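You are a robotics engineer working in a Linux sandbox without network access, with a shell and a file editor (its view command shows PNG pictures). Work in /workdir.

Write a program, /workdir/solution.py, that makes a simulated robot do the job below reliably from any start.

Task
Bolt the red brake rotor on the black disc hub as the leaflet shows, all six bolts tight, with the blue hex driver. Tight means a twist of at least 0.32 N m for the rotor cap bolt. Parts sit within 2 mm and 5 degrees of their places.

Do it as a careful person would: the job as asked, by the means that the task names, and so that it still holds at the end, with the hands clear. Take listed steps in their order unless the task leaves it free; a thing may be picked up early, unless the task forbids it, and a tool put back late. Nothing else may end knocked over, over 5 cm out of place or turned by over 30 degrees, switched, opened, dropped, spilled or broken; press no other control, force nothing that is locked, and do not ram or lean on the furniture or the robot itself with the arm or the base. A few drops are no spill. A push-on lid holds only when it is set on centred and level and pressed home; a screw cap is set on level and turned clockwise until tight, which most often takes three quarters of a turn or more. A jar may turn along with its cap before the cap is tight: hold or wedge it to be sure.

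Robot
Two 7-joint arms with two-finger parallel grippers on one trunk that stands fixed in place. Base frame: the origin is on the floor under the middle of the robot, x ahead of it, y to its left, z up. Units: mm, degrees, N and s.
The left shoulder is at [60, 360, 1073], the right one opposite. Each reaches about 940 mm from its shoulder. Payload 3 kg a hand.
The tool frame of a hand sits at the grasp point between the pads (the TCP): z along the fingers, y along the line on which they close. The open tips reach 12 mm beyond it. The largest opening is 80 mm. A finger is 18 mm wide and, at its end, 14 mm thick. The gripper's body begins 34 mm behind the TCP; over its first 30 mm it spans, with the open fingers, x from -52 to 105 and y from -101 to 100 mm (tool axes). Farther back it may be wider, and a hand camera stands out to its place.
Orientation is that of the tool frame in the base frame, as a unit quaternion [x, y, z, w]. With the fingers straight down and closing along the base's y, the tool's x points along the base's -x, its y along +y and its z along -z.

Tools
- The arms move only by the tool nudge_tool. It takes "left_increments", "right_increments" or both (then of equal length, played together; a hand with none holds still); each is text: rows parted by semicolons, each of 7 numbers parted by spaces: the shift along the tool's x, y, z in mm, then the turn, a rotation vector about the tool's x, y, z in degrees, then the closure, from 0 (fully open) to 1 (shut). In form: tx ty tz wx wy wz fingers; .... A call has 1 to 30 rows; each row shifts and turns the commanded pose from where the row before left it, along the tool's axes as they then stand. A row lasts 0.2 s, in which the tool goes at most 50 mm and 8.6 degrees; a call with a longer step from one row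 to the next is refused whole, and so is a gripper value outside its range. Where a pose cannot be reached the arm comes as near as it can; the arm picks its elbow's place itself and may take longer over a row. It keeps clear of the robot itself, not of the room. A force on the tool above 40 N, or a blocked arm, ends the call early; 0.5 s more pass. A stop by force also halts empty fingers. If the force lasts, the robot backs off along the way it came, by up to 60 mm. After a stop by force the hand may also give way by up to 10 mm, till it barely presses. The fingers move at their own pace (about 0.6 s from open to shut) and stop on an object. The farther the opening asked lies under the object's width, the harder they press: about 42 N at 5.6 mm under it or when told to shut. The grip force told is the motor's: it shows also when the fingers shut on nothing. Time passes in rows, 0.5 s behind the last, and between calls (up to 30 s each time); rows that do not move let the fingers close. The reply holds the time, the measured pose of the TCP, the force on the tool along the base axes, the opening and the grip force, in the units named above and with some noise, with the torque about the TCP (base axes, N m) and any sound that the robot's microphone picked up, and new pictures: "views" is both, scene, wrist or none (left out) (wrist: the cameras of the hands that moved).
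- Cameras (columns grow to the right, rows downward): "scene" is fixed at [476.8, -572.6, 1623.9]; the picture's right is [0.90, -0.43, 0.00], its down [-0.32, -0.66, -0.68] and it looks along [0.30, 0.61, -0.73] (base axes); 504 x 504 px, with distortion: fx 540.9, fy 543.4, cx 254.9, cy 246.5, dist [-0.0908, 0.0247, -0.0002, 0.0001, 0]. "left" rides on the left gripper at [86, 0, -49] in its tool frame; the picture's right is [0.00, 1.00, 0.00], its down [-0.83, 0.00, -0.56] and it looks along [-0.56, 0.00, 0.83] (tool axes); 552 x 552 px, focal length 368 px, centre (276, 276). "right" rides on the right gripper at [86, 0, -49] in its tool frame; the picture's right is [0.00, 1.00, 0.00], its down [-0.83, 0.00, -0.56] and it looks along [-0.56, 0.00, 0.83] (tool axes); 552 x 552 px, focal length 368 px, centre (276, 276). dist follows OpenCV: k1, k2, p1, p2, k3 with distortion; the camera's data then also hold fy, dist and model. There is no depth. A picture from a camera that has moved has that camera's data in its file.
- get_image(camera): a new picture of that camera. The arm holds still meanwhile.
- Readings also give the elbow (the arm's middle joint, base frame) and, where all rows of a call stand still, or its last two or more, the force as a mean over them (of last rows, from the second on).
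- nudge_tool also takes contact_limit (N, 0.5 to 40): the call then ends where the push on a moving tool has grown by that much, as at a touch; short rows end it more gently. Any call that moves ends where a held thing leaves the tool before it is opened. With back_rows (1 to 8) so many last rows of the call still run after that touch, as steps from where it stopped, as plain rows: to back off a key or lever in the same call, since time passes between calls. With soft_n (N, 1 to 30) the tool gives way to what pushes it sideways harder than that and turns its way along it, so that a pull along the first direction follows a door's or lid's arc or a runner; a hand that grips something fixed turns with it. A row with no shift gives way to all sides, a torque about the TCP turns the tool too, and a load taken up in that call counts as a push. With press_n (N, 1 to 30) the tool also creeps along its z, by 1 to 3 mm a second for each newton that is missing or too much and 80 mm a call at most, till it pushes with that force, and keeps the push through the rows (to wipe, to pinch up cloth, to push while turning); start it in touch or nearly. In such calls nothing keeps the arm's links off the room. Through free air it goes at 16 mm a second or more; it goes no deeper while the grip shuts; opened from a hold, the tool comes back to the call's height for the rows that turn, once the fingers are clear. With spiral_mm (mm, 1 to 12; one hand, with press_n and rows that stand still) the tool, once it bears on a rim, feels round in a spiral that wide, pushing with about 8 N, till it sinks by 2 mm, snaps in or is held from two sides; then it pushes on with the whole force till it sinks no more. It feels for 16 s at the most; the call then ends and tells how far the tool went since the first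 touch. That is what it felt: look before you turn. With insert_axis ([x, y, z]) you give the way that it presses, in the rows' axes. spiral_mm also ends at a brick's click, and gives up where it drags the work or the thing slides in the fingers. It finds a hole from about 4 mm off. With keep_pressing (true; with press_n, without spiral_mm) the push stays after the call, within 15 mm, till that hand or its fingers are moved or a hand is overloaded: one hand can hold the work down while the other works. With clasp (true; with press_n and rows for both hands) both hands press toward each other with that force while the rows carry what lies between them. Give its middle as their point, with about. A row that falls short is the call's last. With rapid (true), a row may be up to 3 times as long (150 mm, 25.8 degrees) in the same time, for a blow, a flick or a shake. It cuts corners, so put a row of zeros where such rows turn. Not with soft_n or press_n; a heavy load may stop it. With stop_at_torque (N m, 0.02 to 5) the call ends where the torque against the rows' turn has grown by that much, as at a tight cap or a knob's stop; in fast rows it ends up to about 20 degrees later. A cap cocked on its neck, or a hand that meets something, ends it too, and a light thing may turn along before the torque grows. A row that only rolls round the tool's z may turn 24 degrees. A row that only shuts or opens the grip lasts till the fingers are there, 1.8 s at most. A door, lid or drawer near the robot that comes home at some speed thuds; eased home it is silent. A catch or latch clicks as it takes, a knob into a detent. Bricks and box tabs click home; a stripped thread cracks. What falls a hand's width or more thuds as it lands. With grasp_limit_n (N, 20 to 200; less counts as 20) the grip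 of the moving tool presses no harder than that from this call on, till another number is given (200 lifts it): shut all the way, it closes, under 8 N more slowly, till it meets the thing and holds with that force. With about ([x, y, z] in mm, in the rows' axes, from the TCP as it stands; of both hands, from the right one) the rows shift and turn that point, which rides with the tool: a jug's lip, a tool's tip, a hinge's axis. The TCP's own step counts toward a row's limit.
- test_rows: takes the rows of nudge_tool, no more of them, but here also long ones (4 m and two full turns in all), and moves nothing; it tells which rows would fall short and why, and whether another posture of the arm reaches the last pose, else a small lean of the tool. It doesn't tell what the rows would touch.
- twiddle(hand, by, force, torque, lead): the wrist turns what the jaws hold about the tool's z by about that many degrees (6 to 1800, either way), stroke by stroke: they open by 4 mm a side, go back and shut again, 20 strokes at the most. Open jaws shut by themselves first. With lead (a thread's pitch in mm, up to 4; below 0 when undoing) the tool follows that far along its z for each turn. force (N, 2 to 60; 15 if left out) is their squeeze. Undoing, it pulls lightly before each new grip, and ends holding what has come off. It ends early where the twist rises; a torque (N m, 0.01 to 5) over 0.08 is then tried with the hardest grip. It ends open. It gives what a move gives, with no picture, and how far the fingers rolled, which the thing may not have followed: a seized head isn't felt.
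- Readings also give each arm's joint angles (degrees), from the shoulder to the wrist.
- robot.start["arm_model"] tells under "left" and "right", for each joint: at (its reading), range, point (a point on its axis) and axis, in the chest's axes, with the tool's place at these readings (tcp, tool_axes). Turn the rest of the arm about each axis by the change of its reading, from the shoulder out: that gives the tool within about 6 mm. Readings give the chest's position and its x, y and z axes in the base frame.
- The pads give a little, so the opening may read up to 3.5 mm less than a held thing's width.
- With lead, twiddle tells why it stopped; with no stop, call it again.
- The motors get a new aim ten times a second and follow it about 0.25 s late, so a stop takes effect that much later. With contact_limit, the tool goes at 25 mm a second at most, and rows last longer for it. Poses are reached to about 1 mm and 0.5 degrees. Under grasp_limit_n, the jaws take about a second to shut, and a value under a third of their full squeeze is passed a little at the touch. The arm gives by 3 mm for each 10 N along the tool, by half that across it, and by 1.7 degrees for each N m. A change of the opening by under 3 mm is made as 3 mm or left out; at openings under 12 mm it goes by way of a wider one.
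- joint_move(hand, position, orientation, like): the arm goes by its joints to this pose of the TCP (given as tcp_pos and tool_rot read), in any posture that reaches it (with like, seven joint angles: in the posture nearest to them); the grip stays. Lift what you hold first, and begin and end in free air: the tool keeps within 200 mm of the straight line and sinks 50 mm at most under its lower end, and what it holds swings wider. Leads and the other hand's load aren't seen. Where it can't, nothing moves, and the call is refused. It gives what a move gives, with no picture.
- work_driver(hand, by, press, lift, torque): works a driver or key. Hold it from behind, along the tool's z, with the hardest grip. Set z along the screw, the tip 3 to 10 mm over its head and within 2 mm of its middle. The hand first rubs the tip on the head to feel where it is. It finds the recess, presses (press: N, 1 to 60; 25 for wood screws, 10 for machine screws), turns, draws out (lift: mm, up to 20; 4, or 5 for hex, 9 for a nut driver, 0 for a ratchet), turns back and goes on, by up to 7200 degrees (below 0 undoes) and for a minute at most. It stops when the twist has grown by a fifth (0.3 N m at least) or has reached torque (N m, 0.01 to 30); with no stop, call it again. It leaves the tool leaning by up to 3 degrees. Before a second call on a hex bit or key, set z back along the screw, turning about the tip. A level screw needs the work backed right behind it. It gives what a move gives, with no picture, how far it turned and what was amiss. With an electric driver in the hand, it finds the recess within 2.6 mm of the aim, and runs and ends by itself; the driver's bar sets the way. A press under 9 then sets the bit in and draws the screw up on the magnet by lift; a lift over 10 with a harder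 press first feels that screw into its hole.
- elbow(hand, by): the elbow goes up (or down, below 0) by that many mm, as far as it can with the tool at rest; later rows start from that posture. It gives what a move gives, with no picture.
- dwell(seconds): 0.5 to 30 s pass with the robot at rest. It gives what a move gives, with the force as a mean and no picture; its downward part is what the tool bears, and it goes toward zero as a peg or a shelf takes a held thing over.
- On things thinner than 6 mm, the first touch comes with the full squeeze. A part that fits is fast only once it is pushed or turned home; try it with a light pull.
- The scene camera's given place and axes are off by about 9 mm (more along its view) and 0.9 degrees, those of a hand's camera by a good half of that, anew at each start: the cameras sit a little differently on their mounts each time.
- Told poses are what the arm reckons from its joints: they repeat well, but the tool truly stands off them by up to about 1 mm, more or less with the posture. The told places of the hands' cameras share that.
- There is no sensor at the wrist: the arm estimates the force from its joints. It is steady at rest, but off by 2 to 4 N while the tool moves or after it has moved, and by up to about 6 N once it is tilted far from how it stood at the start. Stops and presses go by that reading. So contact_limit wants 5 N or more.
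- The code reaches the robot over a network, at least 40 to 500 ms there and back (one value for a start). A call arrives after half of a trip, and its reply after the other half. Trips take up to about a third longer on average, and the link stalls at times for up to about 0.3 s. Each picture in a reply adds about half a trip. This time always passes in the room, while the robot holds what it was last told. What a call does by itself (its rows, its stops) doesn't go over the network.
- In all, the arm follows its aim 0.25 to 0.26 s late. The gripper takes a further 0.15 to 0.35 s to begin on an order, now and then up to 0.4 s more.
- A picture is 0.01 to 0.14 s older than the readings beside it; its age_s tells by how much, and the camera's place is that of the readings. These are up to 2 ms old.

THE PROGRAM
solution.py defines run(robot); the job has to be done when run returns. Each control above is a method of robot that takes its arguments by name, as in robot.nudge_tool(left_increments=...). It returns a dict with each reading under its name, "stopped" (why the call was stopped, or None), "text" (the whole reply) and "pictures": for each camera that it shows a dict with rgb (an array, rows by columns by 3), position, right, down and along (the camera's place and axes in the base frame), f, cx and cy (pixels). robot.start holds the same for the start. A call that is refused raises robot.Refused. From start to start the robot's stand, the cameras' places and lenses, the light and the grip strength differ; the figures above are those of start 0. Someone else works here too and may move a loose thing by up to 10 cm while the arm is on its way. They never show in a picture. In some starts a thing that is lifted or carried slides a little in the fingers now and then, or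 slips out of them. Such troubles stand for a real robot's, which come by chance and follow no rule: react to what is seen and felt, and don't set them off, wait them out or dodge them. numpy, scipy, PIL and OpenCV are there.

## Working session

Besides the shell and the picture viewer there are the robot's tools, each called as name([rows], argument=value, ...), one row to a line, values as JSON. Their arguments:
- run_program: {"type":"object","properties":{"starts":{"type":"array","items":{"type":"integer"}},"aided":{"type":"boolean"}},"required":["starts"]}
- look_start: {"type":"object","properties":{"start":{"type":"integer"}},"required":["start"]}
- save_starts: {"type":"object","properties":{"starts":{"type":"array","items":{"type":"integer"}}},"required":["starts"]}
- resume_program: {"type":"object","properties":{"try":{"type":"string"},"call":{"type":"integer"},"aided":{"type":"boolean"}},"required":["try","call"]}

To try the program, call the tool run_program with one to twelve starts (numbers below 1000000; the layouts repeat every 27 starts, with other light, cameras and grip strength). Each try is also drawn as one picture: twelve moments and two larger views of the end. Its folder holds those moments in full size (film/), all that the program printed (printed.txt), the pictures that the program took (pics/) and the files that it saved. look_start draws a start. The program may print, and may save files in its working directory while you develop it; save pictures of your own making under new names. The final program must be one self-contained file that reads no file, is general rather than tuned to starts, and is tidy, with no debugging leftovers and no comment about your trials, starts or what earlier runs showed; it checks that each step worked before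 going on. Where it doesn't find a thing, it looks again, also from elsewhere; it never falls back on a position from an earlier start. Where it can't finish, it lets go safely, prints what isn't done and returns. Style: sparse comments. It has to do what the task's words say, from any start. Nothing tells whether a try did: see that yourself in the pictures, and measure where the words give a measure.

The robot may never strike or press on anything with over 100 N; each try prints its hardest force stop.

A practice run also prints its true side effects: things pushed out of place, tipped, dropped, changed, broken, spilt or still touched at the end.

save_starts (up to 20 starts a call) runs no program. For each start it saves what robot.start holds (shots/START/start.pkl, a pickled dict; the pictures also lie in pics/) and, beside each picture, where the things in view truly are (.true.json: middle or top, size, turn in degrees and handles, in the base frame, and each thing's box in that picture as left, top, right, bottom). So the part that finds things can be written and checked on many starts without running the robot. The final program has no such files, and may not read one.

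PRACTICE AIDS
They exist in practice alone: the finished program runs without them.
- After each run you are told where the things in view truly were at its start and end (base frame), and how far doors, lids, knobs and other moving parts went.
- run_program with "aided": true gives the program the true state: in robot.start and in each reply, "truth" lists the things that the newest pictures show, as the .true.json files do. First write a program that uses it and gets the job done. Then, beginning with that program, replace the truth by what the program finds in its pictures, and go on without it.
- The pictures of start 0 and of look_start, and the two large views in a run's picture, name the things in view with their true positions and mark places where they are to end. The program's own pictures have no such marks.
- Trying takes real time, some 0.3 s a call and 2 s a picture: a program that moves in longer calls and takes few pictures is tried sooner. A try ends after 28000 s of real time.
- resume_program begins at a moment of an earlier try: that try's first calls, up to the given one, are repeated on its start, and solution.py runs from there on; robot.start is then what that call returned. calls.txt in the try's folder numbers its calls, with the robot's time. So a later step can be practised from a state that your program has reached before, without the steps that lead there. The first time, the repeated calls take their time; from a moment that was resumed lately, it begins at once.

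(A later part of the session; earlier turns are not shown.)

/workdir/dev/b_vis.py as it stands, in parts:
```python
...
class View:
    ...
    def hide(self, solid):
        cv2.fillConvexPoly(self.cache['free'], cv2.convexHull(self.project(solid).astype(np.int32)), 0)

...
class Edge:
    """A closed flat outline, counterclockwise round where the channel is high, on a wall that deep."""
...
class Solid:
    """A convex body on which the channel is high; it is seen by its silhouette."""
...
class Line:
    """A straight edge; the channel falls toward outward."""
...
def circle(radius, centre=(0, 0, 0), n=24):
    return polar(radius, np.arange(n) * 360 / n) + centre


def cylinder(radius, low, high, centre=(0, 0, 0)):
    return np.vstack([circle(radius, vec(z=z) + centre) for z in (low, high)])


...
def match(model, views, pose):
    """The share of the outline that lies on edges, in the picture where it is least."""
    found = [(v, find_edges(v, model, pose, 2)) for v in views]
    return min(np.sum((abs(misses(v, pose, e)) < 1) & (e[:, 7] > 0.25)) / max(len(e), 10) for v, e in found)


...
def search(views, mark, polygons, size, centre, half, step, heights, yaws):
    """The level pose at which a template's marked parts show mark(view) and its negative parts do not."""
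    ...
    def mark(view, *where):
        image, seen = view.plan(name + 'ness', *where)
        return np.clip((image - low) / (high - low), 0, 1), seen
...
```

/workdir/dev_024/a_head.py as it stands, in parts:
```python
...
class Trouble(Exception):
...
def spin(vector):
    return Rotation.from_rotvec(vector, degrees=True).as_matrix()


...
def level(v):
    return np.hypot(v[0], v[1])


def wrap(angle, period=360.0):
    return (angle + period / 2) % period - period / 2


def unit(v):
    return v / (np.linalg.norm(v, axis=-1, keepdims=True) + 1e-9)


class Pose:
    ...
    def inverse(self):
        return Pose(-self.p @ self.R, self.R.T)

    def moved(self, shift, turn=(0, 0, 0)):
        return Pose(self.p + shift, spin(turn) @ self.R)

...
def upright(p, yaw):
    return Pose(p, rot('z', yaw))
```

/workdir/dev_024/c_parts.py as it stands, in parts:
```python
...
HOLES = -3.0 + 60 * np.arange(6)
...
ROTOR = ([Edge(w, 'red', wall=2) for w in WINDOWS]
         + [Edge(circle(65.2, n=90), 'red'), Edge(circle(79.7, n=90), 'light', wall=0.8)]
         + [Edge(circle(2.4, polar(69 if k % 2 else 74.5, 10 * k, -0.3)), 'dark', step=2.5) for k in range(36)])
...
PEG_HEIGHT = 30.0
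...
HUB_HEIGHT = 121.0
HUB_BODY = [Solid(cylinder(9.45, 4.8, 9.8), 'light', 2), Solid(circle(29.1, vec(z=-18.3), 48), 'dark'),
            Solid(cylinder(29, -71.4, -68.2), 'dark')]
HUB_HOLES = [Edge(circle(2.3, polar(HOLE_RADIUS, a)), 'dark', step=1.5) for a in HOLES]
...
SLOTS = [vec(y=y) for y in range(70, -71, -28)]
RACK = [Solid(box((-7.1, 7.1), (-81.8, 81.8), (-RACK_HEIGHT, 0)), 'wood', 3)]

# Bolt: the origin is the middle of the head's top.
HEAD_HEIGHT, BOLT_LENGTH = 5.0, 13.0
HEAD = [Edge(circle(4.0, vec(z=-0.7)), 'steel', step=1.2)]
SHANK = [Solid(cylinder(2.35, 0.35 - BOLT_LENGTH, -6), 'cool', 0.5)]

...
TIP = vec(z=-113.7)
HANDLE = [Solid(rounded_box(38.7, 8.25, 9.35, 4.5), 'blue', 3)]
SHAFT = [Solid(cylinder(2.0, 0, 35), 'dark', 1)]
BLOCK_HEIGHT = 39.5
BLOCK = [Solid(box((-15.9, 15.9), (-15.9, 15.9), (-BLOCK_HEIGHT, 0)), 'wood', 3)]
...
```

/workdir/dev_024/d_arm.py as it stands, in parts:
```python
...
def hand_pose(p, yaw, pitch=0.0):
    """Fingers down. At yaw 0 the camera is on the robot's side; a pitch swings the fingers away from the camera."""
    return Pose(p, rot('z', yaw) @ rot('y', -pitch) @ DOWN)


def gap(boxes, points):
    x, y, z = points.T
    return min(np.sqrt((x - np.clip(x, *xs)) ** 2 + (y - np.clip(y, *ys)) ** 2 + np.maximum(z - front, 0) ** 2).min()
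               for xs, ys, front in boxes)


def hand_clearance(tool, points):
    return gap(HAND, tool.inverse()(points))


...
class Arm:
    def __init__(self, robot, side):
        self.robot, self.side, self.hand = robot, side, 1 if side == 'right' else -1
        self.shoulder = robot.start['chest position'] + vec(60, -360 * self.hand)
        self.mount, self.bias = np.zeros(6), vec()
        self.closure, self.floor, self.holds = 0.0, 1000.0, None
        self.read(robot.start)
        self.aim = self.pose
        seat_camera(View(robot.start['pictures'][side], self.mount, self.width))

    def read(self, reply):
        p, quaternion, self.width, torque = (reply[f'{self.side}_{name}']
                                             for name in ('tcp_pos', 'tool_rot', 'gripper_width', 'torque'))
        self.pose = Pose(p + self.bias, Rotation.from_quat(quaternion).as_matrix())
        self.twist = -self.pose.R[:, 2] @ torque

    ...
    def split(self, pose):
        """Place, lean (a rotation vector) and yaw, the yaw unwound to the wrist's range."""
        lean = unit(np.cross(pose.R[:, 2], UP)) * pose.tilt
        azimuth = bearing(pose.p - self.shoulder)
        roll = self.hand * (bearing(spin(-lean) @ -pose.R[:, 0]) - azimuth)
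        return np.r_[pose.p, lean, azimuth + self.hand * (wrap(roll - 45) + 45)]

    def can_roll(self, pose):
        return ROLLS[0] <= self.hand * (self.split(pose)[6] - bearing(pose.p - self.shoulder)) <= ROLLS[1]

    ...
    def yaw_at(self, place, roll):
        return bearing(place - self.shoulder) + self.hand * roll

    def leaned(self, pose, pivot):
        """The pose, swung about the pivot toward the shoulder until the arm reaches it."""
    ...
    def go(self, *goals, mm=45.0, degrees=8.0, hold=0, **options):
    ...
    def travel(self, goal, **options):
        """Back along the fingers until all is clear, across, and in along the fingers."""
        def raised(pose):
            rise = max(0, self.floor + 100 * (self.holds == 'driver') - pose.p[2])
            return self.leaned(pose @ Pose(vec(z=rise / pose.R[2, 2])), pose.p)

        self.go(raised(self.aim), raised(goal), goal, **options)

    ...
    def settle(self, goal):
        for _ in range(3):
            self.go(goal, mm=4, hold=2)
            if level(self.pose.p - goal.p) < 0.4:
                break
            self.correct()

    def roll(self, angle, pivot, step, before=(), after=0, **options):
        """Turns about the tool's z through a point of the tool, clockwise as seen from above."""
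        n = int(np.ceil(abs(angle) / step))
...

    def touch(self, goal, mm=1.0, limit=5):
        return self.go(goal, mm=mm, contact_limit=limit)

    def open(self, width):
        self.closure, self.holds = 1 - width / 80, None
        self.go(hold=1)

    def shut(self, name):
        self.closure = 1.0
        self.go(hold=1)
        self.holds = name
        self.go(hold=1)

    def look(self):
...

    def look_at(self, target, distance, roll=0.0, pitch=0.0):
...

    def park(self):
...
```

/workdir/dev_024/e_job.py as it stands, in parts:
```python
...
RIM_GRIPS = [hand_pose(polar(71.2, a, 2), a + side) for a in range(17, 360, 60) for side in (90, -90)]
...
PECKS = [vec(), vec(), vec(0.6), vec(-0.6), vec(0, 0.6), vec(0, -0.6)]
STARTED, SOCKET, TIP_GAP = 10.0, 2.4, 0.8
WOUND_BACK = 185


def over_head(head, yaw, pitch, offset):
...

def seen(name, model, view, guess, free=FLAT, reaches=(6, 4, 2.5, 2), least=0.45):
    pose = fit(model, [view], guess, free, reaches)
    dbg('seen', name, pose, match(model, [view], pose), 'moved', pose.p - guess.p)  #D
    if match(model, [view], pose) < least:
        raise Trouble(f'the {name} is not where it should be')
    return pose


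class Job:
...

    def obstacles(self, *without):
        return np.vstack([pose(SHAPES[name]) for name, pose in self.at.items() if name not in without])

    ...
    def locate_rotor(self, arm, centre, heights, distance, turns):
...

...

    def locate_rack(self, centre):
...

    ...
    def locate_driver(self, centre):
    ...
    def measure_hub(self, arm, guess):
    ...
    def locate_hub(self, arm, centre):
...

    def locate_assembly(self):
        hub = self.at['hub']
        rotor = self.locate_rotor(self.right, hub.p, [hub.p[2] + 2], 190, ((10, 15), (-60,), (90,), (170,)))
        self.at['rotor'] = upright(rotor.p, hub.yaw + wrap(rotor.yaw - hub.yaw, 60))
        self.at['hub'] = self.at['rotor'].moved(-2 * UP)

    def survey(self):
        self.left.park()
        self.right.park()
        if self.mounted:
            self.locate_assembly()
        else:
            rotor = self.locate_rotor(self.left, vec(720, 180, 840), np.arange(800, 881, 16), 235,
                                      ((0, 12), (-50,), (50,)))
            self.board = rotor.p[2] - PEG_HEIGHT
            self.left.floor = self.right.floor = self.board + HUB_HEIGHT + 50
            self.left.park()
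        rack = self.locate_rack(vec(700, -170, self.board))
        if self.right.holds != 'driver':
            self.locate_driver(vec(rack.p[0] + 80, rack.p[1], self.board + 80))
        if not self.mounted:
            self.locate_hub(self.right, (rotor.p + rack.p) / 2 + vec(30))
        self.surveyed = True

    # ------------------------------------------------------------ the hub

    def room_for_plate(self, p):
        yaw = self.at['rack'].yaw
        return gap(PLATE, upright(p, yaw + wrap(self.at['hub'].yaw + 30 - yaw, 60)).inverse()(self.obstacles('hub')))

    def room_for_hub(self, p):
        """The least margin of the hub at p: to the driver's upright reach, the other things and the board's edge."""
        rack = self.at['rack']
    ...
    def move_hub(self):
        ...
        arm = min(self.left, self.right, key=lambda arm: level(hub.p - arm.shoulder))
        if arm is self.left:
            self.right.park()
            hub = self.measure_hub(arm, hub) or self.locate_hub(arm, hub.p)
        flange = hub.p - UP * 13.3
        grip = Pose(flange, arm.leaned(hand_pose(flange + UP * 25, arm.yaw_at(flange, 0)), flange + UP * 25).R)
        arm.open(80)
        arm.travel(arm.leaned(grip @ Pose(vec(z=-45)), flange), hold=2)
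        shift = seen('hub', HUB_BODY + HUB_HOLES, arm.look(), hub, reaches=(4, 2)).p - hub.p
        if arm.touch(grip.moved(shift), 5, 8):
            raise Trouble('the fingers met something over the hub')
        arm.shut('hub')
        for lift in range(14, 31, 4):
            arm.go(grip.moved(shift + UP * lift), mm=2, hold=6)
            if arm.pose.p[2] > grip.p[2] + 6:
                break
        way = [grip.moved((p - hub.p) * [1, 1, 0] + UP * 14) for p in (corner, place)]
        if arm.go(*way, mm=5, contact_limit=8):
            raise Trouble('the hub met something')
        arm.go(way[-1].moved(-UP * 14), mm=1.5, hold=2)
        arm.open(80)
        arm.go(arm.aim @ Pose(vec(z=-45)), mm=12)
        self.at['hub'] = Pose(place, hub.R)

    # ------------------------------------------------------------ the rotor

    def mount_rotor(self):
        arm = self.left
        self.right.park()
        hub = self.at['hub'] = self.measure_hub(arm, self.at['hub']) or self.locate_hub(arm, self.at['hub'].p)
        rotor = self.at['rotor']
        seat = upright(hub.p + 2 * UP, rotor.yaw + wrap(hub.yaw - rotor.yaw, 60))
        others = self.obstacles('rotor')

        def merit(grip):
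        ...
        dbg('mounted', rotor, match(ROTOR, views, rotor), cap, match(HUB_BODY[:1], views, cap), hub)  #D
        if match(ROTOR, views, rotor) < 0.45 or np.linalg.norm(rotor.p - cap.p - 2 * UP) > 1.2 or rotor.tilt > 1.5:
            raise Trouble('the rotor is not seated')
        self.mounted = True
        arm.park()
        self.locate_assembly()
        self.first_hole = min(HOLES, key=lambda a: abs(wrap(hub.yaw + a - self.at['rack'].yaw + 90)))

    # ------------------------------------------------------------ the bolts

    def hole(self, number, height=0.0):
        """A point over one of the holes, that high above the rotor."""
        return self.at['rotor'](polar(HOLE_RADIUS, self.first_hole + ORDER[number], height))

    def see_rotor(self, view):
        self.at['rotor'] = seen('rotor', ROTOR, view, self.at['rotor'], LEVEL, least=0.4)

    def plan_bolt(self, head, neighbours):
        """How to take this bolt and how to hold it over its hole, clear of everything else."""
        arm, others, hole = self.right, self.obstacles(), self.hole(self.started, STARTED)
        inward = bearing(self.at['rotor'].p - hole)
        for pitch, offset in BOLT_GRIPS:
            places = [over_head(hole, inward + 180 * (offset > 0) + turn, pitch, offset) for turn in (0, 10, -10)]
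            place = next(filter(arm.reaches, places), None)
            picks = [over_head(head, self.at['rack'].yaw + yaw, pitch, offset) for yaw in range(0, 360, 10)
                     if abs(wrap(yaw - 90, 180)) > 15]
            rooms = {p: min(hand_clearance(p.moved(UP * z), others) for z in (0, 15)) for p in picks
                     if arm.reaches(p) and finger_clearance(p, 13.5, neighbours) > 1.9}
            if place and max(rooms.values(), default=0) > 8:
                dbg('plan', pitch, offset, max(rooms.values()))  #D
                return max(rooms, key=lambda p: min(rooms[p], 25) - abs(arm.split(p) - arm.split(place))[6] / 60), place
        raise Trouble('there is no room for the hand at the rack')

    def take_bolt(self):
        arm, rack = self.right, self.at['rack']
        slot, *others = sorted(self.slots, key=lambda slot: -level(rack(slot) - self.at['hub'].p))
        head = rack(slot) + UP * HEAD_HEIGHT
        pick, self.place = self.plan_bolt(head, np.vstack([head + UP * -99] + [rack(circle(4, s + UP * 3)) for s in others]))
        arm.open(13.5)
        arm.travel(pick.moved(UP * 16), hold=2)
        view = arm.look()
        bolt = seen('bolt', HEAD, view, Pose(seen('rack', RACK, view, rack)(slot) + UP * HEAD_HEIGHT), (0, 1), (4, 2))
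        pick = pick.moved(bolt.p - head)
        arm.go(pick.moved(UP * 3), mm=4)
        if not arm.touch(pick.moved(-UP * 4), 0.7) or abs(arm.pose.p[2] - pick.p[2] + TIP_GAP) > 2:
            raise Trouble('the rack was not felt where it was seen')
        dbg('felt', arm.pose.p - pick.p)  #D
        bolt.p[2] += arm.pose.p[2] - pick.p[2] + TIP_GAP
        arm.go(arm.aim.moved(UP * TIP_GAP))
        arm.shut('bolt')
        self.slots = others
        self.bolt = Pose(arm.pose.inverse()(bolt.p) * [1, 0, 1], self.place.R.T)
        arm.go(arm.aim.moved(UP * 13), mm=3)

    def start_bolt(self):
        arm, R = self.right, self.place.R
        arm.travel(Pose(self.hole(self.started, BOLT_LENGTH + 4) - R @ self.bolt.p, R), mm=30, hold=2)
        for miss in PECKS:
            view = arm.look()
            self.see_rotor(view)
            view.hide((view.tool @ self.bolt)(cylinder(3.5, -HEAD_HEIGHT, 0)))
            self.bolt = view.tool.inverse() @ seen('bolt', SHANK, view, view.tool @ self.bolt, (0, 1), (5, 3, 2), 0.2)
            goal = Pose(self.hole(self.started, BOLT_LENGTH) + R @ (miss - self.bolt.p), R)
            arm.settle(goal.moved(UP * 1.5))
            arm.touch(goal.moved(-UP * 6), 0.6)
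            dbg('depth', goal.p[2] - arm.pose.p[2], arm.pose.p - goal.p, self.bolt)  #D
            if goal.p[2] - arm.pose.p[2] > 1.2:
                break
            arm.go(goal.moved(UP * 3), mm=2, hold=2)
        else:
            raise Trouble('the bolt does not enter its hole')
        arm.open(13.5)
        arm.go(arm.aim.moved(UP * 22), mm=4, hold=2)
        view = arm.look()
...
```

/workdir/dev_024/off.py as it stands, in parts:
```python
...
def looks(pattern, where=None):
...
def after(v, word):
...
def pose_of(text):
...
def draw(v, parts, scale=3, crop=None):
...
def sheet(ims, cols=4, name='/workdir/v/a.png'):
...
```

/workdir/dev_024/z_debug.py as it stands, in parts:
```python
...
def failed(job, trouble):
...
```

View /workdir/v/a.png

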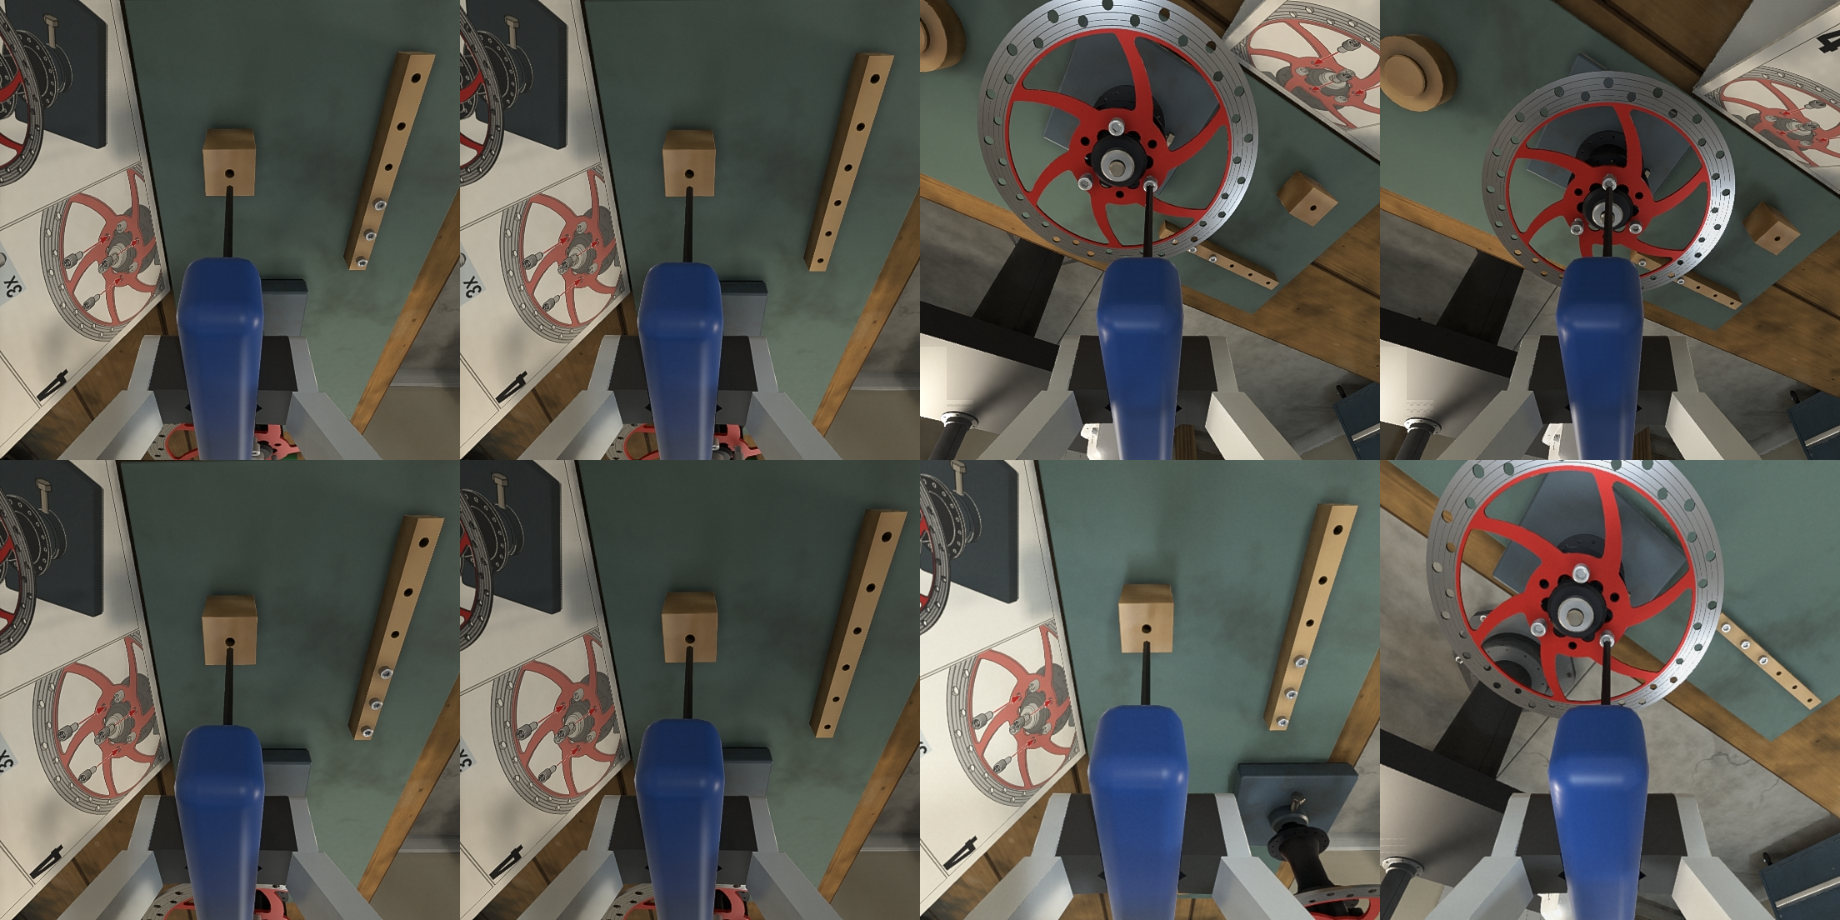

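```bash
cd /workdir; python3 - <<'EOF'
import re
def sub(path, old, new):
    s = open(path).read()
    assert s.count(old) == 1, (path, old, s.count(old))
    open(path, 'w').write(s.replace(old, new))

sub('dev/c_parts.py', "SHAFT = [Solid(cylinder(2.0, 0, 35), 'dark', 1)]",
    "SHAFT = [Solid(cylinder(2.0, 0, 35), 'dark', 1), Line((-1.95, -0.7, 0), (-1.95, 0.7, 0), (-1, 0, 0), 'dark', 40)]")

D = 'dev/d_arm.py'
sub(D, """        self.closure, self.floor, self.holds = 0.0, 1000.0, None
        self.read(robot.start)
        self.aim = self.pose
""", """        self.closure, self.opening, self.floor, self.holds = 0.0, 80.0, 1000.0, None
        self.read(robot.start)
        self.aim = self.source = self.pose
""")
sub(D, """        self.closure, self.holds = 1 - width / 80, None
""", """        self.closure, self.opening, self.holds = 1 - width / 80, width, None
""")
sub(D, """        self.holds = name
        self.go(hold=1)
""", """        self.holds, self.source = name, self.pose
        self.go(hold=1)

    def let_go(self):
        \"\"\"Sets what the hand holds down where it was taken, and opens.\"\"\"
        if self.holds:
            self.travel(self.leaned(self.source.moved(UP * 60), self.source.p), mm=25, hold=2)
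            self.touch(self.source.moved(-UP), 2, 7)
        self.open(self.opening)
""")

J = 'dev/e_job.py'
s = open(J).read()
a, b = s.index('def seen('), s.index('    def obstacles(')
s = s[:a] + '''def seen(name, model, view, guesses, free=FLAT, reaches=(6, 4, 2.5, 2), least=0.45):
    """The model's pose in the picture, fitted from the first guess that leads to a good match, or else the best."""
    best, found = least, None
    for guess in guesses:
        pose = fit(model, [view], guess, free, reaches)
        score = match(model, [view], pose)
        if score >= best:
            best, found = score, pose
        if best > least + 0.12:
            break
    dbg('seen', name, found or pose, best if found else score, 'moved', (found or pose).p - guesses[0].p, 'tried', [g is guess for g in guesses].index(True))  #D
    if not found:
        raise Trouble(f'the {name} is not where it should be')
    return found


def slid(view, held):
    """The poses that a held thing may have come to in the fingers, the nearest first."""
    slides = sorted(box((0, -5, 5), range(-24, 25, 4), (0, 4, 8, 12, -4)), key=lambda s: np.linalg.norm(s * [3, 1, 1]))
    return [view.tool @ Pose(vec(z=z), spin([x, y, 0])) @ held for x, y, z in slides]


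class Job:
    def __init__(self, robot):
        self.left, self.right = Arm(robot, 'left'), Arm(robot, 'right')
        self.at, self.board, self.first_hole = {}, None, None
        self.surveyed = self.mounted = self.inspected = False
        self.slots, self.heights, self.tight = list(SLOTS), [], 0

    def next_step(self):
        due, started = 3 if self.tight < 3 else 6, len(self.heights)
        driving = self.surveyed and self.tight < due <= started
        if self.right.holds == 'driver':
            return self.tighten if driving else self.return_driver
        if not self.surveyed:
            return self.survey
        if not self.mounted:
            return self.mount_rotor if self.room_for_hub(self.at['hub'].p) > -5 else self.move_hub
        if driving:
            return self.take_driver
        if self.right.holds:
            return self.start_bolt
        if started + len(self.slots) < 6:
            return self.check_bolt
        if started < 6:
            return self.take_bolt
        return None if self.inspected else self.inspect

''' + s[b:]

a, b = s.index('    def locate_assembly('), s.index('    # ------------------------------------------------------------ the hub')
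s = s[:a] + '''    def locate_assembly(self):
        hub = self.at['hub']
        rotor = self.locate_rotor(self.right, hub.p, [hub.p[2] + 2], 190, ((10, 15), (-60,), (90,), (170,)))
        self.at['rotor'] = upright(rotor.p, hub.yaw + wrap(rotor.yaw - hub.yaw, 60))
        self.at['hub'] = self.at['rotor'].moved(-2 * UP)

    def hub_is_covered(self):
        return 'hub' in self.at and np.linalg.norm(self.at['rotor'].p - self.at['hub'].p) < 40

    def survey(self):
        for arm in (self.left, self.right):
            if arm.holds != 'bolt':
                arm.let_go()
            arm.park()
        if self.mounted:
            self.locate_assembly()
        else:
            heights = np.arange(800, 881, 16) if self.board is None else self.board + np.arange(0, 140, 15)
            rotor = self.locate_rotor(self.left, vec(720, 180, 840), heights, 235, ((0, 12), (-50,), (50,)))
            self.board = self.board or rotor.p[2] - PEG_HEIGHT
            self.left.floor = self.right.floor = self.board + HUB_HEIGHT + 50
            self.left.park()
        rack = self.locate_rack(vec(700, -170, self.board))
        self.locate_driver(vec(rack.p[0] + 80, rack.p[1], self.board + 80))
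        if not self.hub_is_covered():
            self.locate_hub(self.right, self.at['hub'].p if 'hub' in self.at else (rotor.p + rack.p) / 2 + vec(30))
        self.surveyed = True

''' + s[b:]

s = s.replace("shift = seen('hub', HUB_BODY + HUB_HOLES, arm.look(), hub, reaches=(4, 2)).p - hub.p",
              "shift = seen('hub', HUB_BODY + HUB_HOLES, arm.look(), [hub], reaches=(4, 2), least=0.38).p - hub.p")
a, b = s.index("        way = [grip.moved((p - hub.p)"), s.index('    # ------------------------------------------------------------ the rotor')
s = s[:a] + '''        way = [grip.moved((p - hub.p) * [1, 1, 0] + UP * 14) for p in (corner, place)]
        blocked = arm.go(*way, mm=5, contact_limit=8)
        arm.go(Pose([*arm.aim.p[:2], grip.p[2]], grip.R), mm=1.5, hold=2)
        self.at['hub'] = hub.moved(arm.aim.p - grip.p)
        arm.open(80)
        arm.go(arm.aim @ Pose(vec(z=-45)), mm=12)
        if blocked:
            raise Trouble('the hub met something')

''' + s[b:]

a, b = s.index('    def mount_rotor('), s.index('    # ------------------------------------------------------------ the bolts')
s = s[:a] + '''    def take_rotor(self, seat):
        """Takes the rotor by its brake track, between two spokes; gives its pose in the hand."""
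        arm, rotor, others = self.left, self.at['rotor'], self.obstacles('rotor')

        def merit(grip):
            tools = [rotor @ grip, seat @ grip, Pose([*rotor(grip.p)[:2], arm.floor], rotor.R @ grip.R)]
            if not all(map(arm.reaches, tools)):
                return -np.inf
            return min(min(hand_clearance(t, others) for t in tools), 20) - 0.02 * level(tools[0].p - arm.shoulder)

        grip = max(RIM_GRIPS, key=merit)
        dbg('grip', grip, merit(grip))  #D
        arm.open(28)
        arm.travel((rotor @ grip).moved(UP * 30), hold=2)
        rotor = seen('rotor', ROTOR, arm.look(), [rotor])
        if arm.touch(rotor @ grip, 4, 8):
            raise Trouble('the fingers met the rotor')
        arm.shut('rotor')
        arm.go(arm.aim.moved(UP * 20), mm=4)
        return grip.inverse()

    def mount_rotor(self):
        arm, hub = self.left, self.at['hub']
        self.right.park()
        if not self.hub_is_covered():
            hub = self.at['hub'] = self.measure_hub(arm, hub) or self.locate_hub(arm, hub.p)
        if self.room_for_hub(hub.p) < -8:
            raise Trouble('the hub stands badly for the work')
        yaw = self.at['rotor'].yaw
        seat = upright(hub.p + 2 * UP, yaw + wrap(hub.yaw - yaw, 60))
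        held = self.take_rotor(seat)
        arm.travel((seat @ held.inverse()).moved(UP * 30), mm=25, degrees=5, hold=2)
        for height in (5, 3):
            view = arm.look()
            held = view.tool.inverse() @ seen('rotor', ROTOR, view, slid(view, held), FREE)
            if height == 3:
                seen('hub', CAP, view, [hub], (), (), 0.35)
            if arm.go((seat @ held.inverse()).moved(UP * height), mm=3, hold=2, contact_limit=6):
                raise Trouble('the rotor met the hub')
        arm.touch((seat @ held.inverse()).moved(-UP * 3), 0.6)
        dbg('set', arm.pose @ held)  #D
        arm.open(27)
        arm.go(arm.aim.moved(UP * 25), mm=5)
        views = [arm.look_at(hub.p, 190, roll, 5) for roll in (-30, 30)]
        rotor, cap = fit(ROTOR, views, seat, FREE), fit(CAP, views, hub, (0, 1))
        dbg('mounted', rotor, match(ROTOR, views, rotor), cap, match(CAP, views, cap), hub)  #D
        if match(ROTOR, views, rotor) < 0.45 or np.linalg.norm(rotor.p - cap.p - 2 * UP) > 1.2 or rotor.tilt > 1.5:
            raise Trouble('the rotor is not seated')
        self.at['rotor'], self.mounted = rotor, True
        self.first_hole = min(HOLES, key=lambda a: abs(wrap(hub.yaw + a - self.at['rack'].yaw + 90)))
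        arm.park()
        self.locate_assembly()

''' + s[b:]

s = s.replace("seen('rotor', ROTOR, view, self.at['rotor'], LEVEL, least=0.4)", "seen('rotor', ROTOR, view, [self.at['rotor']], LEVEL, least=0.4)")
s = s.replace("self.hole(self.started, STARTED)\n        inward", "self.hole(len(self.heights), STARTED)\n        inward")

a = s.index('    def take_bolt(')
s = s[:a] + '''    def take_bolt(self):
        arm, rack = self.right, self.at['rack']
        slot, *others = sorted(self.slots, key=lambda slot: -level(rack(slot) - self.at['hub'].p))
        head = rack(slot) + UP * HEAD_HEIGHT
        neighbours = np.reshape([rack(circle(4, other + UP * 3)) for other in others], (-1, 3))
        pick, self.place = self.plan_bolt(head, neighbours)
        arm.open(13.5)
        arm.travel(pick.moved(UP * 16), hold=2)
        view = arm.look()
        rack = seen('rack', RACK + [head_at(s + UP * HEAD_HEIGHT) for s in self.slots], view, [rack], least=0.4)
        bolt = seen('bolt', HEAD, view, [Pose(rack(slot) + UP * HEAD_HEIGHT)], (0, 1), (4, 2))
        pick = pick.moved(bolt.p - head)
        arm.go(pick.moved(UP * 3), mm=4)
        if not arm.touch(pick.moved(-UP * 4), 0.7) or abs(arm.pose.p[2] - pick.p[2] + TIP_GAP) > 2:
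            raise Trouble('the rack was not felt where it was seen')
        dbg('felt', arm.pose.p - pick.p)  #D
        bolt.p[2] += arm.pose.p[2] - pick.p[2] + TIP_GAP
        arm.go(arm.aim.moved(UP * TIP_GAP))
        arm.shut('bolt')
        self.bolt = Pose(arm.pose.inverse()(bolt.p) * [1, 0, 1], self.place.R.T)
        arm.go(arm.aim.moved(UP * 13), mm=3)
        self.slots = others

    def start_bolt(self):
        arm, R, number = self.right, self.place.R, len(self.heights)
        arm.travel(Pose(self.hole(number, BOLT_LENGTH + 4) - R @ self.bolt.p, R), mm=30, hold=2)
        for miss in PECKS:
            view = arm.look()
            self.see_rotor(view)
            view.hide((view.tool @ self.bolt)(cylinder(3.5, -HEAD_HEIGHT, 0)))
            self.bolt = view.tool.inverse() @ seen('bolt', SHANK, view, [view.tool @ self.bolt], (0, 1), (5, 3, 2), 0.2)
            goal = Pose(self.hole(number, BOLT_LENGTH) + R @ (miss - self.bolt.p), R)
            arm.settle(goal.moved(UP * 1.5))
            arm.touch(goal.moved(-UP * 6), 0.6)
            dbg('depth', goal.p[2] - arm.pose.p[2], arm.pose.p - goal.p, self.bolt)  #D
            if goal.p[2] - arm.pose.p[2] > 1.2:
                arm.open(13.5)
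                arm.go(arm.aim.moved(UP * 22), mm=4)
                return
            arm.go(goal.moved(UP * 3), mm=2, hold=2)
        raise Trouble('the bolt does not enter its hole')

    def check_bolt(self):
        arm, number = self.right, len(self.heights)
        above = Pose(self.hole(number, STARTED + 22) - self.place.R @ self.bolt.p, self.place.R)
        (arm.go if level(arm.aim.p - above.p) < 5 else arm.travel)(above, hold=2)
        view = arm.look()
        self.see_rotor(view)
        head = self.hole(number, STARTED)
        if level(seen('bolt', HEAD, view, [Pose(head)], (0, 1), (4, 2)).p - head) > 1.5:
            raise Trouble('the bolt does not stand in its hole')
        self.heights.append(STARTED)

    # ------------------------------------------------------------ the driver

    def see_driver(self, view):
        """Finds the driver in the hand: its handle, its tip, and from both its lean."""
        for _ in range(2):
            handle = seen('driver', HANDLE, view, slid(view, self.handle), (0, 1, 2), least=0.55)
            ends = [handle @ Pose(TIP + vec(x)) for x in sorted(range(-15, 16, 3), key=abs)]
            tip = seen('bit', SHAFT, view, ends, (0, 1), (6, 4, 2), 0.6)
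            lean = np.degrees(np.cross(unit(tip.p - handle.p), handle.R[:, 2]))
            self.handle = view.tool.inverse() @ handle.moved(0, lean)
        self.tip = self.handle(TIP)
        dbg('driver', self.handle, self.tip)  #D

    def take_driver(self):
        arm, driver, others = self.right, self.at['driver'], self.obstacles('driver')
        grips = [arm.leaned(hand_pose(driver.p, driver.yaw + turn), driver(TIP)) for turn in (0, 180)]
        grip = max(filter(arm.can_roll, grips), key=lambda g: min(hand_clearance(g, others), 20) + arm.split(g)[6] / 200)
        arm.open(40)
        arm.travel(arm.leaned(grip.moved(UP * 40), grip.p), hold=2)
        self.at['driver'] = seen('driver', HANDLE, arm.look(), [driver])
        grip = self.at['driver'] @ driver.inverse() @ grip
        if arm.touch(grip, 5, 8):
            raise Trouble('the fingers met the driver')
        arm.shut('driver')
        self.handle, tip = Pose(vec(), DOWN), self.at['driver'](TIP)
        self.tip, self.block = self.handle(TIP), upright(tip + UP * BLOCK_HEIGHT, self.at['rack'].yaw)
        arm.go(*(arm.leaned(grip.moved(UP * z), tip + UP * z) for z in (20, 40, 64)), mm=6, hold=2)
        self.see_driver(arm.look())

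    def over_screw(self, point):
        """The hand, wound back for a stroke, with the tip at this point."""
        arm = self.right
        R = hand_pose(point, arm.yaw_at(point, WOUND_BACK)).R
        return arm.leaned(Pose(point - R @ self.tip + UP * 4, R), point).moved(-UP * 4)

    def torque_up(self, slack_width):
        """Turns on in small steps until the handle prises the fingers apart or the twist is high."""
        arm = self.right
        rest = arm.twist
        for _ in range(10):
            if not arm.can_roll(arm.aim @ Pose(vec(), rot('z', 3.5))):
                break
            arm.roll(3.5, self.tip, 4, after=3)
            if arm.width > slack_width + 0.25 or arm.twist - rest > 0.75:
                return True
        return False

    def draw_bit(self, unwind):
        """A bit under twist sticks in its socket: unwind it first, and pull no harder than a touch."""
        arm = self.right
        for turn in (unwind, 4, -8, 12):
            arm.roll(-turn, self.tip, 6, after=1)
            if not arm.touch(arm.pose.moved(UP * 8), 2, 7):
                return
        raise Trouble('the bit sticks in the bolt')

    def tighten(self):
        arm, number, sunk = self.right, self.tight, False
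        arm.travel(self.over_screw(self.hole(number, self.heights[number] + 16)), mm=30, hold=2)
        for _ in range(16):
            before = self.heights[number]
            if not sunk:
                view = arm.look()
                self.see_rotor(view)
                self.see_driver(view)
                if self.handle.p[2] > 5 or self.handle.tilt > 2.5:
                    raise Trouble('the driver has slid in the fingers')
                slack_width = arm.width
            goal = self.over_screw(self.hole(number, before + 2.5))
            arm.aim.p[2] = arm.pose.p[2]
            arm.settle(goal)
            angle, step, torque = (300, 20, 0.6) if before > HEAD_HEIGHT + 1.5 else (240, 9, 0.35)
            stopped = arm.roll(angle, self.tip, step, before=[0] * 3, press_n=6, stop_at_torque=torque)
            height = arm.pose(self.tip)[2] + SOCKET - self.hole(number)[2]
            dbg('stroke', before, height, stopped)  #D
            if stopped and abs(height - HEAD_HEIGHT) < 2.3 and self.torque_up(slack_width):
                self.tight, self.heights[number] = number + 1, HEAD_HEIGHT
                return self.draw_bit(11)
            sunk = 0.15 < before - height < 3.2
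            if sunk:
                self.heights[number] = height
            if stopped:
                self.draw_bit(4)
            arm.roll(arm.split(arm.aim)[6] - arm.split(goal)[6], self.tip, 24, before=[0 if stopped else -10.5, 0])
        raise Trouble('the driver does not take the bolt')

    def return_driver(self):
        arm = self.right
        R = upright(vec(), arm.split(arm.source)[6]).R

        def at(depth):
            tip = self.block.p - UP * depth
            return arm.leaned(Pose(tip, R) @ Pose(-TIP) @ self.handle.inverse(), tip)

        arm.travel(at(-26), mm=30, hold=2)
        view = arm.look()
        self.see_driver(view)
        mouth = seen('block', BLOCK, view, [self.block])
        for miss in PECKS[1:]:
            self.block = mouth.moved(2 * R @ miss)
            arm.settle(at(-3))
            if not arm.touch(at(6), 1):
                break
            arm.go(at(-3))
        else:
            raise Trouble('the driver does not enter its block')
        arm.go(at(20), at(BLOCK_HEIGHT - 3), mm=4, contact_limit=8)
        arm.touch(at(BLOCK_HEIGHT + 3), 1)
        dbg('stowed', arm.pose(self.tip) - self.block.p)  #D
        arm.open(40)
        arm.go(arm.leaned(arm.aim.moved(UP * 35), arm.aim.p), mm=8)

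    # ------------------------------------------------------------ the end

    def inspect(self):
        views = [self.right.look_at(self.at['rotor'].p, 150, roll) for roll in (-30, 60, 150)]
        self.at['rotor'] = fit(ROTOR, views, self.at['rotor'])
        for number in range(6):
            heads = [fit(HEAD, views, Pose(self.hole(number, z)), (0, 1, 2), (4, 2)) for z in (HEAD_HEIGHT, STARTED)]
            head = max(heads, key=lambda head: match(HEAD, views, head))
            self.heights[number] = head.p[2] - self.hole(number)[2]
            dbg('head', number, head.p - self.hole(number), match(HEAD, views, head))  #D
            if match(HEAD, views, head) < 0.3 or self.heights[number] > HEAD_HEIGHT + 1.2:
                self.tight = min(self.tight, number)
        if self.tight < 6:
            raise Trouble('a bolt is not down on the rotor')
        self.inspected = True

    def finish(self):
        for arm in (self.left, self.right):
            for action in (arm.let_go, arm.park):
                try:
                    action()
                except (Trouble, arm.robot.Refused) as trouble:
                    print(f'{action.__name__}: {trouble}')
        if self.inspected:
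            print('Done: the rotor is on the hub and its six bolts are tight.')
        elif self.mounted:
            print(f'Not done: {len(self.heights)} of the 6 bolts are in and {self.tight} are tight.')
        else:
            print('Not done: the rotor is not on the hub and no bolt is in.')


def run(robot):
    proceed(Job(robot), robot)  #D
def proceed(job, robot):  #D
    job = job or Job(robot)
    troubles = 0
    while troubles < PATIENCE and (step := job.next_step()):
        try:
            step()
            mark(job, step.__name__)  #D
        except (Trouble, robot.Refused) as trouble:
            print(f'{step.__name__}: {trouble}')
            troubles += 1
            job.surveyed = False
            for arm in (job.left, job.right):
                arm.aim = arm.pose
            failed(job, trouble)  #D
    job.finish()
'''
s = s.replace("WOUND_BACK = 185\n", "WOUND_BACK = 185\nPATIENCE = 6\n")
open(J, 'w').write(s)

sub('dev/c_parts.py', """HUB_BODY = [Solid(cylinder(9.45, 4.8, 9.8), 'light', 2), Solid(circle(29.1, vec(z=-18.3), 48), 'dark'),
            Solid(cylinder(29, -71.4, -68.2), 'dark')]""", """CAP = [Solid(cylinder(9.45, 4.8, 9.8), 'light', 2)]
HUB_BODY = CAP + [Solid(circle(29.1, vec(z=-18.3), 48), 'dark'), Solid(cylinder(29, -71.4, -68.2), 'dark')]""")
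sub('dev/c_parts.py', """# Bolt: the origin is the middle of the head's top.
HEAD_HEIGHT, BOLT_LENGTH = 5.0, 13.0
HEAD = [Edge(circle(4.0, vec(z=-0.7)), 'steel', step=1.2)]
""", """
def head_at(top):
    return Edge(circle(4.0, top - UP * 0.7), 'steel', step=1.2)


# Bolt: the origin is the middle of the head's top.
HEAD_HEIGHT, BOLT_LENGTH = 5.0, 13.0
HEAD = [head_at(vec())]
""")
sub(D, "np.maximum(z - front, 0) ** 2).min()\n", "np.maximum(z - front, 0) ** 2).min(initial=999)\n")
EOF
grep -n "RACK = " -A8 dev/c_parts.py | head -20
cat > dev/t27.py <<'EOF'
exec(open('/workdir/dev/off.py').read())
import time
def dbg(*a): pass
job = Job.__new__(Job)
for s in ('100','103','105','106','111'):
    job.handle = Pose(vec(z=2), DOWN)
    for v in looks('022_start'+s):
        t = after(v, 'driver') 
        if not t and not (s == '100' and v.file == sorted(glob.glob(v.file[:-8]+'v*.pkl'))[-1]): continue
        if t and 'y' not in t: continue
        if t and '[' not in t: continue
        t0 = time.time()
        try: job.see_driver(v)
        except Trouble as e: print(e)
        print(v.file[-12:-4], job.handle, job.tip, '| old', t, round(time.time()-t0,1))
# cap under rotor
for v in looks('022_start1*', 'mount_rotor'):
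    hub = [t for t in v.truth if 'hub' in t['name']]
    lines = open(v.file[:-8] + 'trace.txt').read().split('\n')
    h = pose_of([l for l in lines if l[12:].startswith('hub <')][-1])
    print(v.file[-12:-4], round(v.tool.p[2]-h.p[2],1), round(match(CAP,[v],h),2), [round(match(CAP,[v],h.moved(d)),2) for d in (vec(3),vec(0,3),vec(30),vec(-30))])
EOF
python3 dev/t27.py
```

```text
65:RACK = [Solid(box((-7.1, 7.1), (-81.8, 81.8), (-RACK_HEIGHT, 0)), 'wood', 3)]
66-
67-
68-def head_at(top):
69-    return Edge(circle(4.0, top - UP * 0.7), 'steel', step=1.2)
70-
71-
72-# Bolt: the origin is the middle of the head's top.
73-HEAD_HEIGHT, BOLT_LENGTH = 5.0, 13.0
100/v036 <0.83 0.05 11.21 y180.00 t0.72> [ -0.59   0.16 124.9 ] | old None 0.1
103/v036 <1.59 0.05 0.82 y180.00 t0.15> [  1.82   0.25 114.52] | old driver <1.56 0.05 0.80 y-180.00 t0.00> [  1.49   0.21 114.5 ] 0.0
103/v037 <1.62 -0.02 0.83 y180.00 t0.14> [  1.78   0.2  114.53] | old driver <1.57 -0.03 0.85 y180.00 t0.00> [  1.54   0.16 114.55] 0.1
103/v038 <2.16 -0.02 0.20 y-180.00 t0.32> [  1.53  -0.05 113.9 ] | old driver <2.22 -0.00 0.33 y180.00 t0.00> [  1.11  -0.07 114.02] 0.1
103/v039 <2.28 -0.04 -1.02 y-180.00 t0.46> [  1.48  -0.47 112.68] | old driver <2.41 -0.01 -0.99 y180.00 t0.00> [  1.33  -0.42 112.72] 0.1
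103/v040 <1.49 0.01 -1.56 y-180.00 t0.17> [  1.43   0.34 112.14] | old driver <1.46 0.01 -1.55 y180.00 t0.00> [  1.25   0.29 112.15] 0.1
103/v051 <0.16 0.05 1.11 y180.00 t0.49> [  1.13   0.16 114.8 ] | old driver <-0.22 0.05 1.24 y-180.00 t0.00> [  0.81   0.14 114.94] 0.1
103/v052 <0.55 0.06 1.24 y180.00 t1.57> [  3.66   0.19 114.9 ] | old driver <-0.10 -0.04 1.13 y-180.00 t0.00> [  0.99   0.1  114.82] 0.1
103/v053 <1.41 -0.01 0.67 y179.99 t0.16> [  1.68   0.18 114.37] | old driver <1.29 -0.04 0.54 y180.00 t0.00> [  1.69   0.13 114.24] 0.1
103/v054 <2.01 0.00 -0.35 y179.99 t0.22> [  2.34   0.28 113.35] | old driver <1.99 -0.01 -0.41 y-180.00 t0.00> [  2.06   0.23 113.29] 0.1
103/v055 <2.49 0.04 -0.89 y179.99 t0.16> [  2.25   0.24 112.81] | old driver <2.62 0.02 -0.94 y-180.00 t0.00> [  2.06   0.21 112.76] 0.0
the bit is not where it should be
105/v041 <-0.07 0.31 1.32 y180.00 t0.43> [  2.25   0.24 112.81] | old driver <-0.07 0.31 1.32 y-180.00 t0.00> [ -0.91  -0.28 115.02] 2.8
105/v042 <-0.45 0.36 2.32 y179.98 t1.00> [  1.43  -0.3  116.  ] | old driver <-0.58 0.31 1.99 y-180.00 t0.00> [ -1.05  -0.21 115.69] 3.6
105/v043 <-0.51 0.35 1.79 y179.99 t1.39> [  2.18  -0.3  115.46] | old driver <-0.75 0.31 1.46 y-180.00 t0.00> [ -1.08  -0.2  115.16] 0.1
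105/v044 <-0.83 0.27 1.35 y179.98 t0.34> [ -0.96  -0.39 115.04] | old driver <-0.69 0.29 1.26 y180.00 t0.00> [ -0.98  -0.21 114.97] 0.1
105/v045 <-0.80 0.29 1.26 y179.98 t0.36> [ -1.12  -0.35 114.96] | old driver <-0.71 0.30 1.19 y180.00 t0.00> [ -1.15  -0.19 114.89] 0.1
106/v037 <0.33 0.05 2.23 y-180.00 t0.41> [  0.7   -0.68 115.93] | old driver <0.25 0.06 2.22 y-180.00 t0.00> [  0.55  -0.57 115.95] 0.0
106/v038 <0.28 0.06 2.33 y-180.00 t0.36> [  0.69  -0.51 116.03] | old driver <0.23 0.06 2.29 y180.00 t0.00> [  0.5   -0.43 115.99] 0.0
106/v039 <0.18 0.10 2.17 y-180.00 t0.30> [  0.77   0.   115.87] | old driver <0.14 0.10 2.09 y180.00 t0.00> [  0.6    0.05 115.79] 0.1
106/v040 <0.33 0.10 1.94 y-180.00 t0.27> [  0.83  -0.05 115.64] | old driver <0.28 0.10 1.87 y180.00 t0.00> [  0.74  -0.04 115.57] 0.0
106/v041 <0.65 0.11 1.46 y-180.00 t0.06> [  0.68   0.   115.16] | old driver <0.64 0.12 1.49 y180.00 t0.00> [ -0.34   0.01 115.21] 0.0
111/v036 <0.51 -0.07 1.39 y-180.00 t0.42> [ -0.24   0.28 115.09] | old driver <0.73 -0.09 1.37 y180.00 t0.00> [ -0.31   0.22 115.07] 0.1
111/v037 <1.12 -0.14 0.68 y-180.00 t0.52> [  0.17   0.27 114.38] | old driver <1.06 -0.16 0.99 y-180.00 t0.00> [ -0.05   0.18 114.69] 0.1
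111/v038 <0.96 -0.14 0.75 y180.00 t0.41> [  0.45   0.49 114.44] | old driver <0.94 -0.15 0.91 y-180.00 t0.00> [  0.28   0.36 114.6 ] 0.1
111/v039 <0.83 -0.17 0.77 y180.00 t0.24> [  0.74   0.31 114.47] | old driver <0.92 -0.16 0.68 y180.00 t0.00> [  0.69   0.23 114.38] 0.1
111/v040 <0.81 -0.05 0.95 y180.00 t0.21> [  0.79   0.36 114.65] | old driver <0.84 -0.06 0.92 y180.00 t0.00> [  0.7    0.29 114.62] 0.0
111/v051 <1.28 -0.05 1.59 y180.00 t0.27> [  0.94   0.38 115.29] | old driver <1.38 -0.06 1.58 y-180.00 t0.00> [  0.81   0.31 115.28] 0.1
111/v052 <1.75 -0.13 1.06 y180.00 t0.34> [  1.21   0.26 114.76] | old driver <1.99 -0.08 0.94 y180.00 t0.00> [  1.17   0.19 114.64] 0.1
111/v053 <1.23 -0.20 1.82 y180.00 t1.13> [  3.45   0.05 115.49] | old driver <1.27 -0.18 1.13 y180.00 t0.00> [  1.14  -0.   114.83] 0.1
111/v054 <1.89 -0.19 1.75 y-180.00 t0.48> [  1.21   0.46 115.45] | old driver <2.25 -0.11 0.91 y180.00 t0.00> [  1.58   0.38 114.61] 0.1
111/v055 <2.01 -0.05 1.20 y-180.00 t0.22> [  1.99   0.37 114.9 ] | old driver <1.93 -0.06 1.27 y180.00 t0.00> [  0.8    0.27 114.97] 0.1
100/v016 -59.4 0.0 [np.float64(0.0), np.float64(0.0), np.float64(0.0), np.float64(0.0)]
100/v017 34.7 0.23 [np.float64(0.03), np.float64(0.0), np.float64(0.0), np.float64(0.06)]
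100/v018 9.9 0.43 [np.float64(0.0), np.float64(0.05), np.float64(0.0), np.float64(0.05)]
101/v017 -59.6 0.0 [np.float64(0.0), np.float64(0.0), np.float64(0.0), np.float64(0.0)]
101/v018 34.7 0.12 [np.float64(0.07), np.float64(0.03), np.float64(0.0), np.float64(0.06)]
103/v016 -59.0 0.0 [np.float64(0.0), np.float64(0.0), np.float64(0.0), np.float64(0.0)]
103/v017 33.7 0.04 [np.float64(0.1), np.float64(0.09), np.float64(0.0), np.float64(0.09)]
103/v018 9.3 0.3 [np.float64(0.0), np.float64(0.3), np.float64(0.0), np.float64(0.1)]
105/v019 -59.5 0.0 [np.float64(0.0), np.float64(0.0), np.float64(0.0), np.float64(0.0)]
105/v020 34.3 0.36 [np.float64(0.05), np.float64(0.05), np.float64(0.0), np.float64(0.09)]
105/v021 10.5 0.4 [np.float64(0.0), np.float64(0.0), np.float64(0.0), np.float64(0.05)]
106/v017 -58.9 0.0 [np.float64(0.0), np.float64(0.0), np.float64(0.0), np.float64(0.0)]
106/v018 33.0 0.14 [np.float64(0.04), np.float64(0.07), np.float64(0.0), np.float64(0.06)]
106/v019 8.8 0.5 [np.float64(0.0), np.float64(0.15), np.float64(0.0), np.float64(0.1)]
107/v019 -58.3 0.0 [np.float64(0.0), np.float64(0.0), np.float64(0.0), np.float64(0.0)]
107/v020 33.8 0.0 [np.float64(0.08), np.float64(0.0), np.float64(0.0), np.float64(0.06)]
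107/v021 10.9 0.43 [np.float64(0.0), np.float64(0.0), np.float64(0.0), np.float64(0.1)]
109/v016 -59.7 0.0 [np.float64(0.0), np.float64(0.0), np.float64(0.0), np.float64(0.0)]
109/v017 34.3 0.52 [np.float64(0.05), np.float64(0.04), np.float64(0.0), np.float64(0.0)]
109/v018 9.2 0.3 [np.float64(0.0), np.float64(0.1), np.float64(0.0), np.float64(0.0)]
111/v016 -58.7 0.0 [np.float64(0.0), np.float64(0.0), np.float64(0.0), np.float64(0.0)]
111/v017 34.4 0.24 [np.float64(0.04), np.float64(0.0), np.float64(0.0), np.float64(0.03)]
111/v018 10.0 0.64 [np.float64(0.0), np.float64(0.15), np.float64(0.0), np.float64(0.06)]
```

```bash
cd /workdir; cat > dev/t28.py <<'EOF'
exec(open('/workdir/dev/off.py').read())
ims=[]
for s,n in (('103',52),('111',53),('105',41),('105',42),('105',43),('106',38),('103',51),('111',51)):
    v=[v for v in looks('022_start'+s) if v.file.endswith('v%03d.pkl'%n)][0]
    t = after(v,'driver'); tip = np.array(list(map(float, re.search(r'\[(.*)\]', t).group(1).split())))
    p = v.tool @ Pose(tip, DOWN)
    ims.append(draw(v, [(SHAFT[:1], p)], 8, (p.p, 26)))
for s,n in (('103',18),('109',18),('105',21),('111',18)):
    v=[v for v in looks('022_start'+s) if v.file.endswith('v%03d.pkl'%n)][0]
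    lines = open(v.file[:-8] + 'trace.txt').read().split('\n')
    h = pose_of([l for l in lines if l[12:].startswith('hub <')][-1])
    ims.append(draw(v, [(CAP, h)], 2, (h.p, 104)))
sheet(ims, 4)
EOF
python3 dev/t28.py
```

```text
(no output)
```

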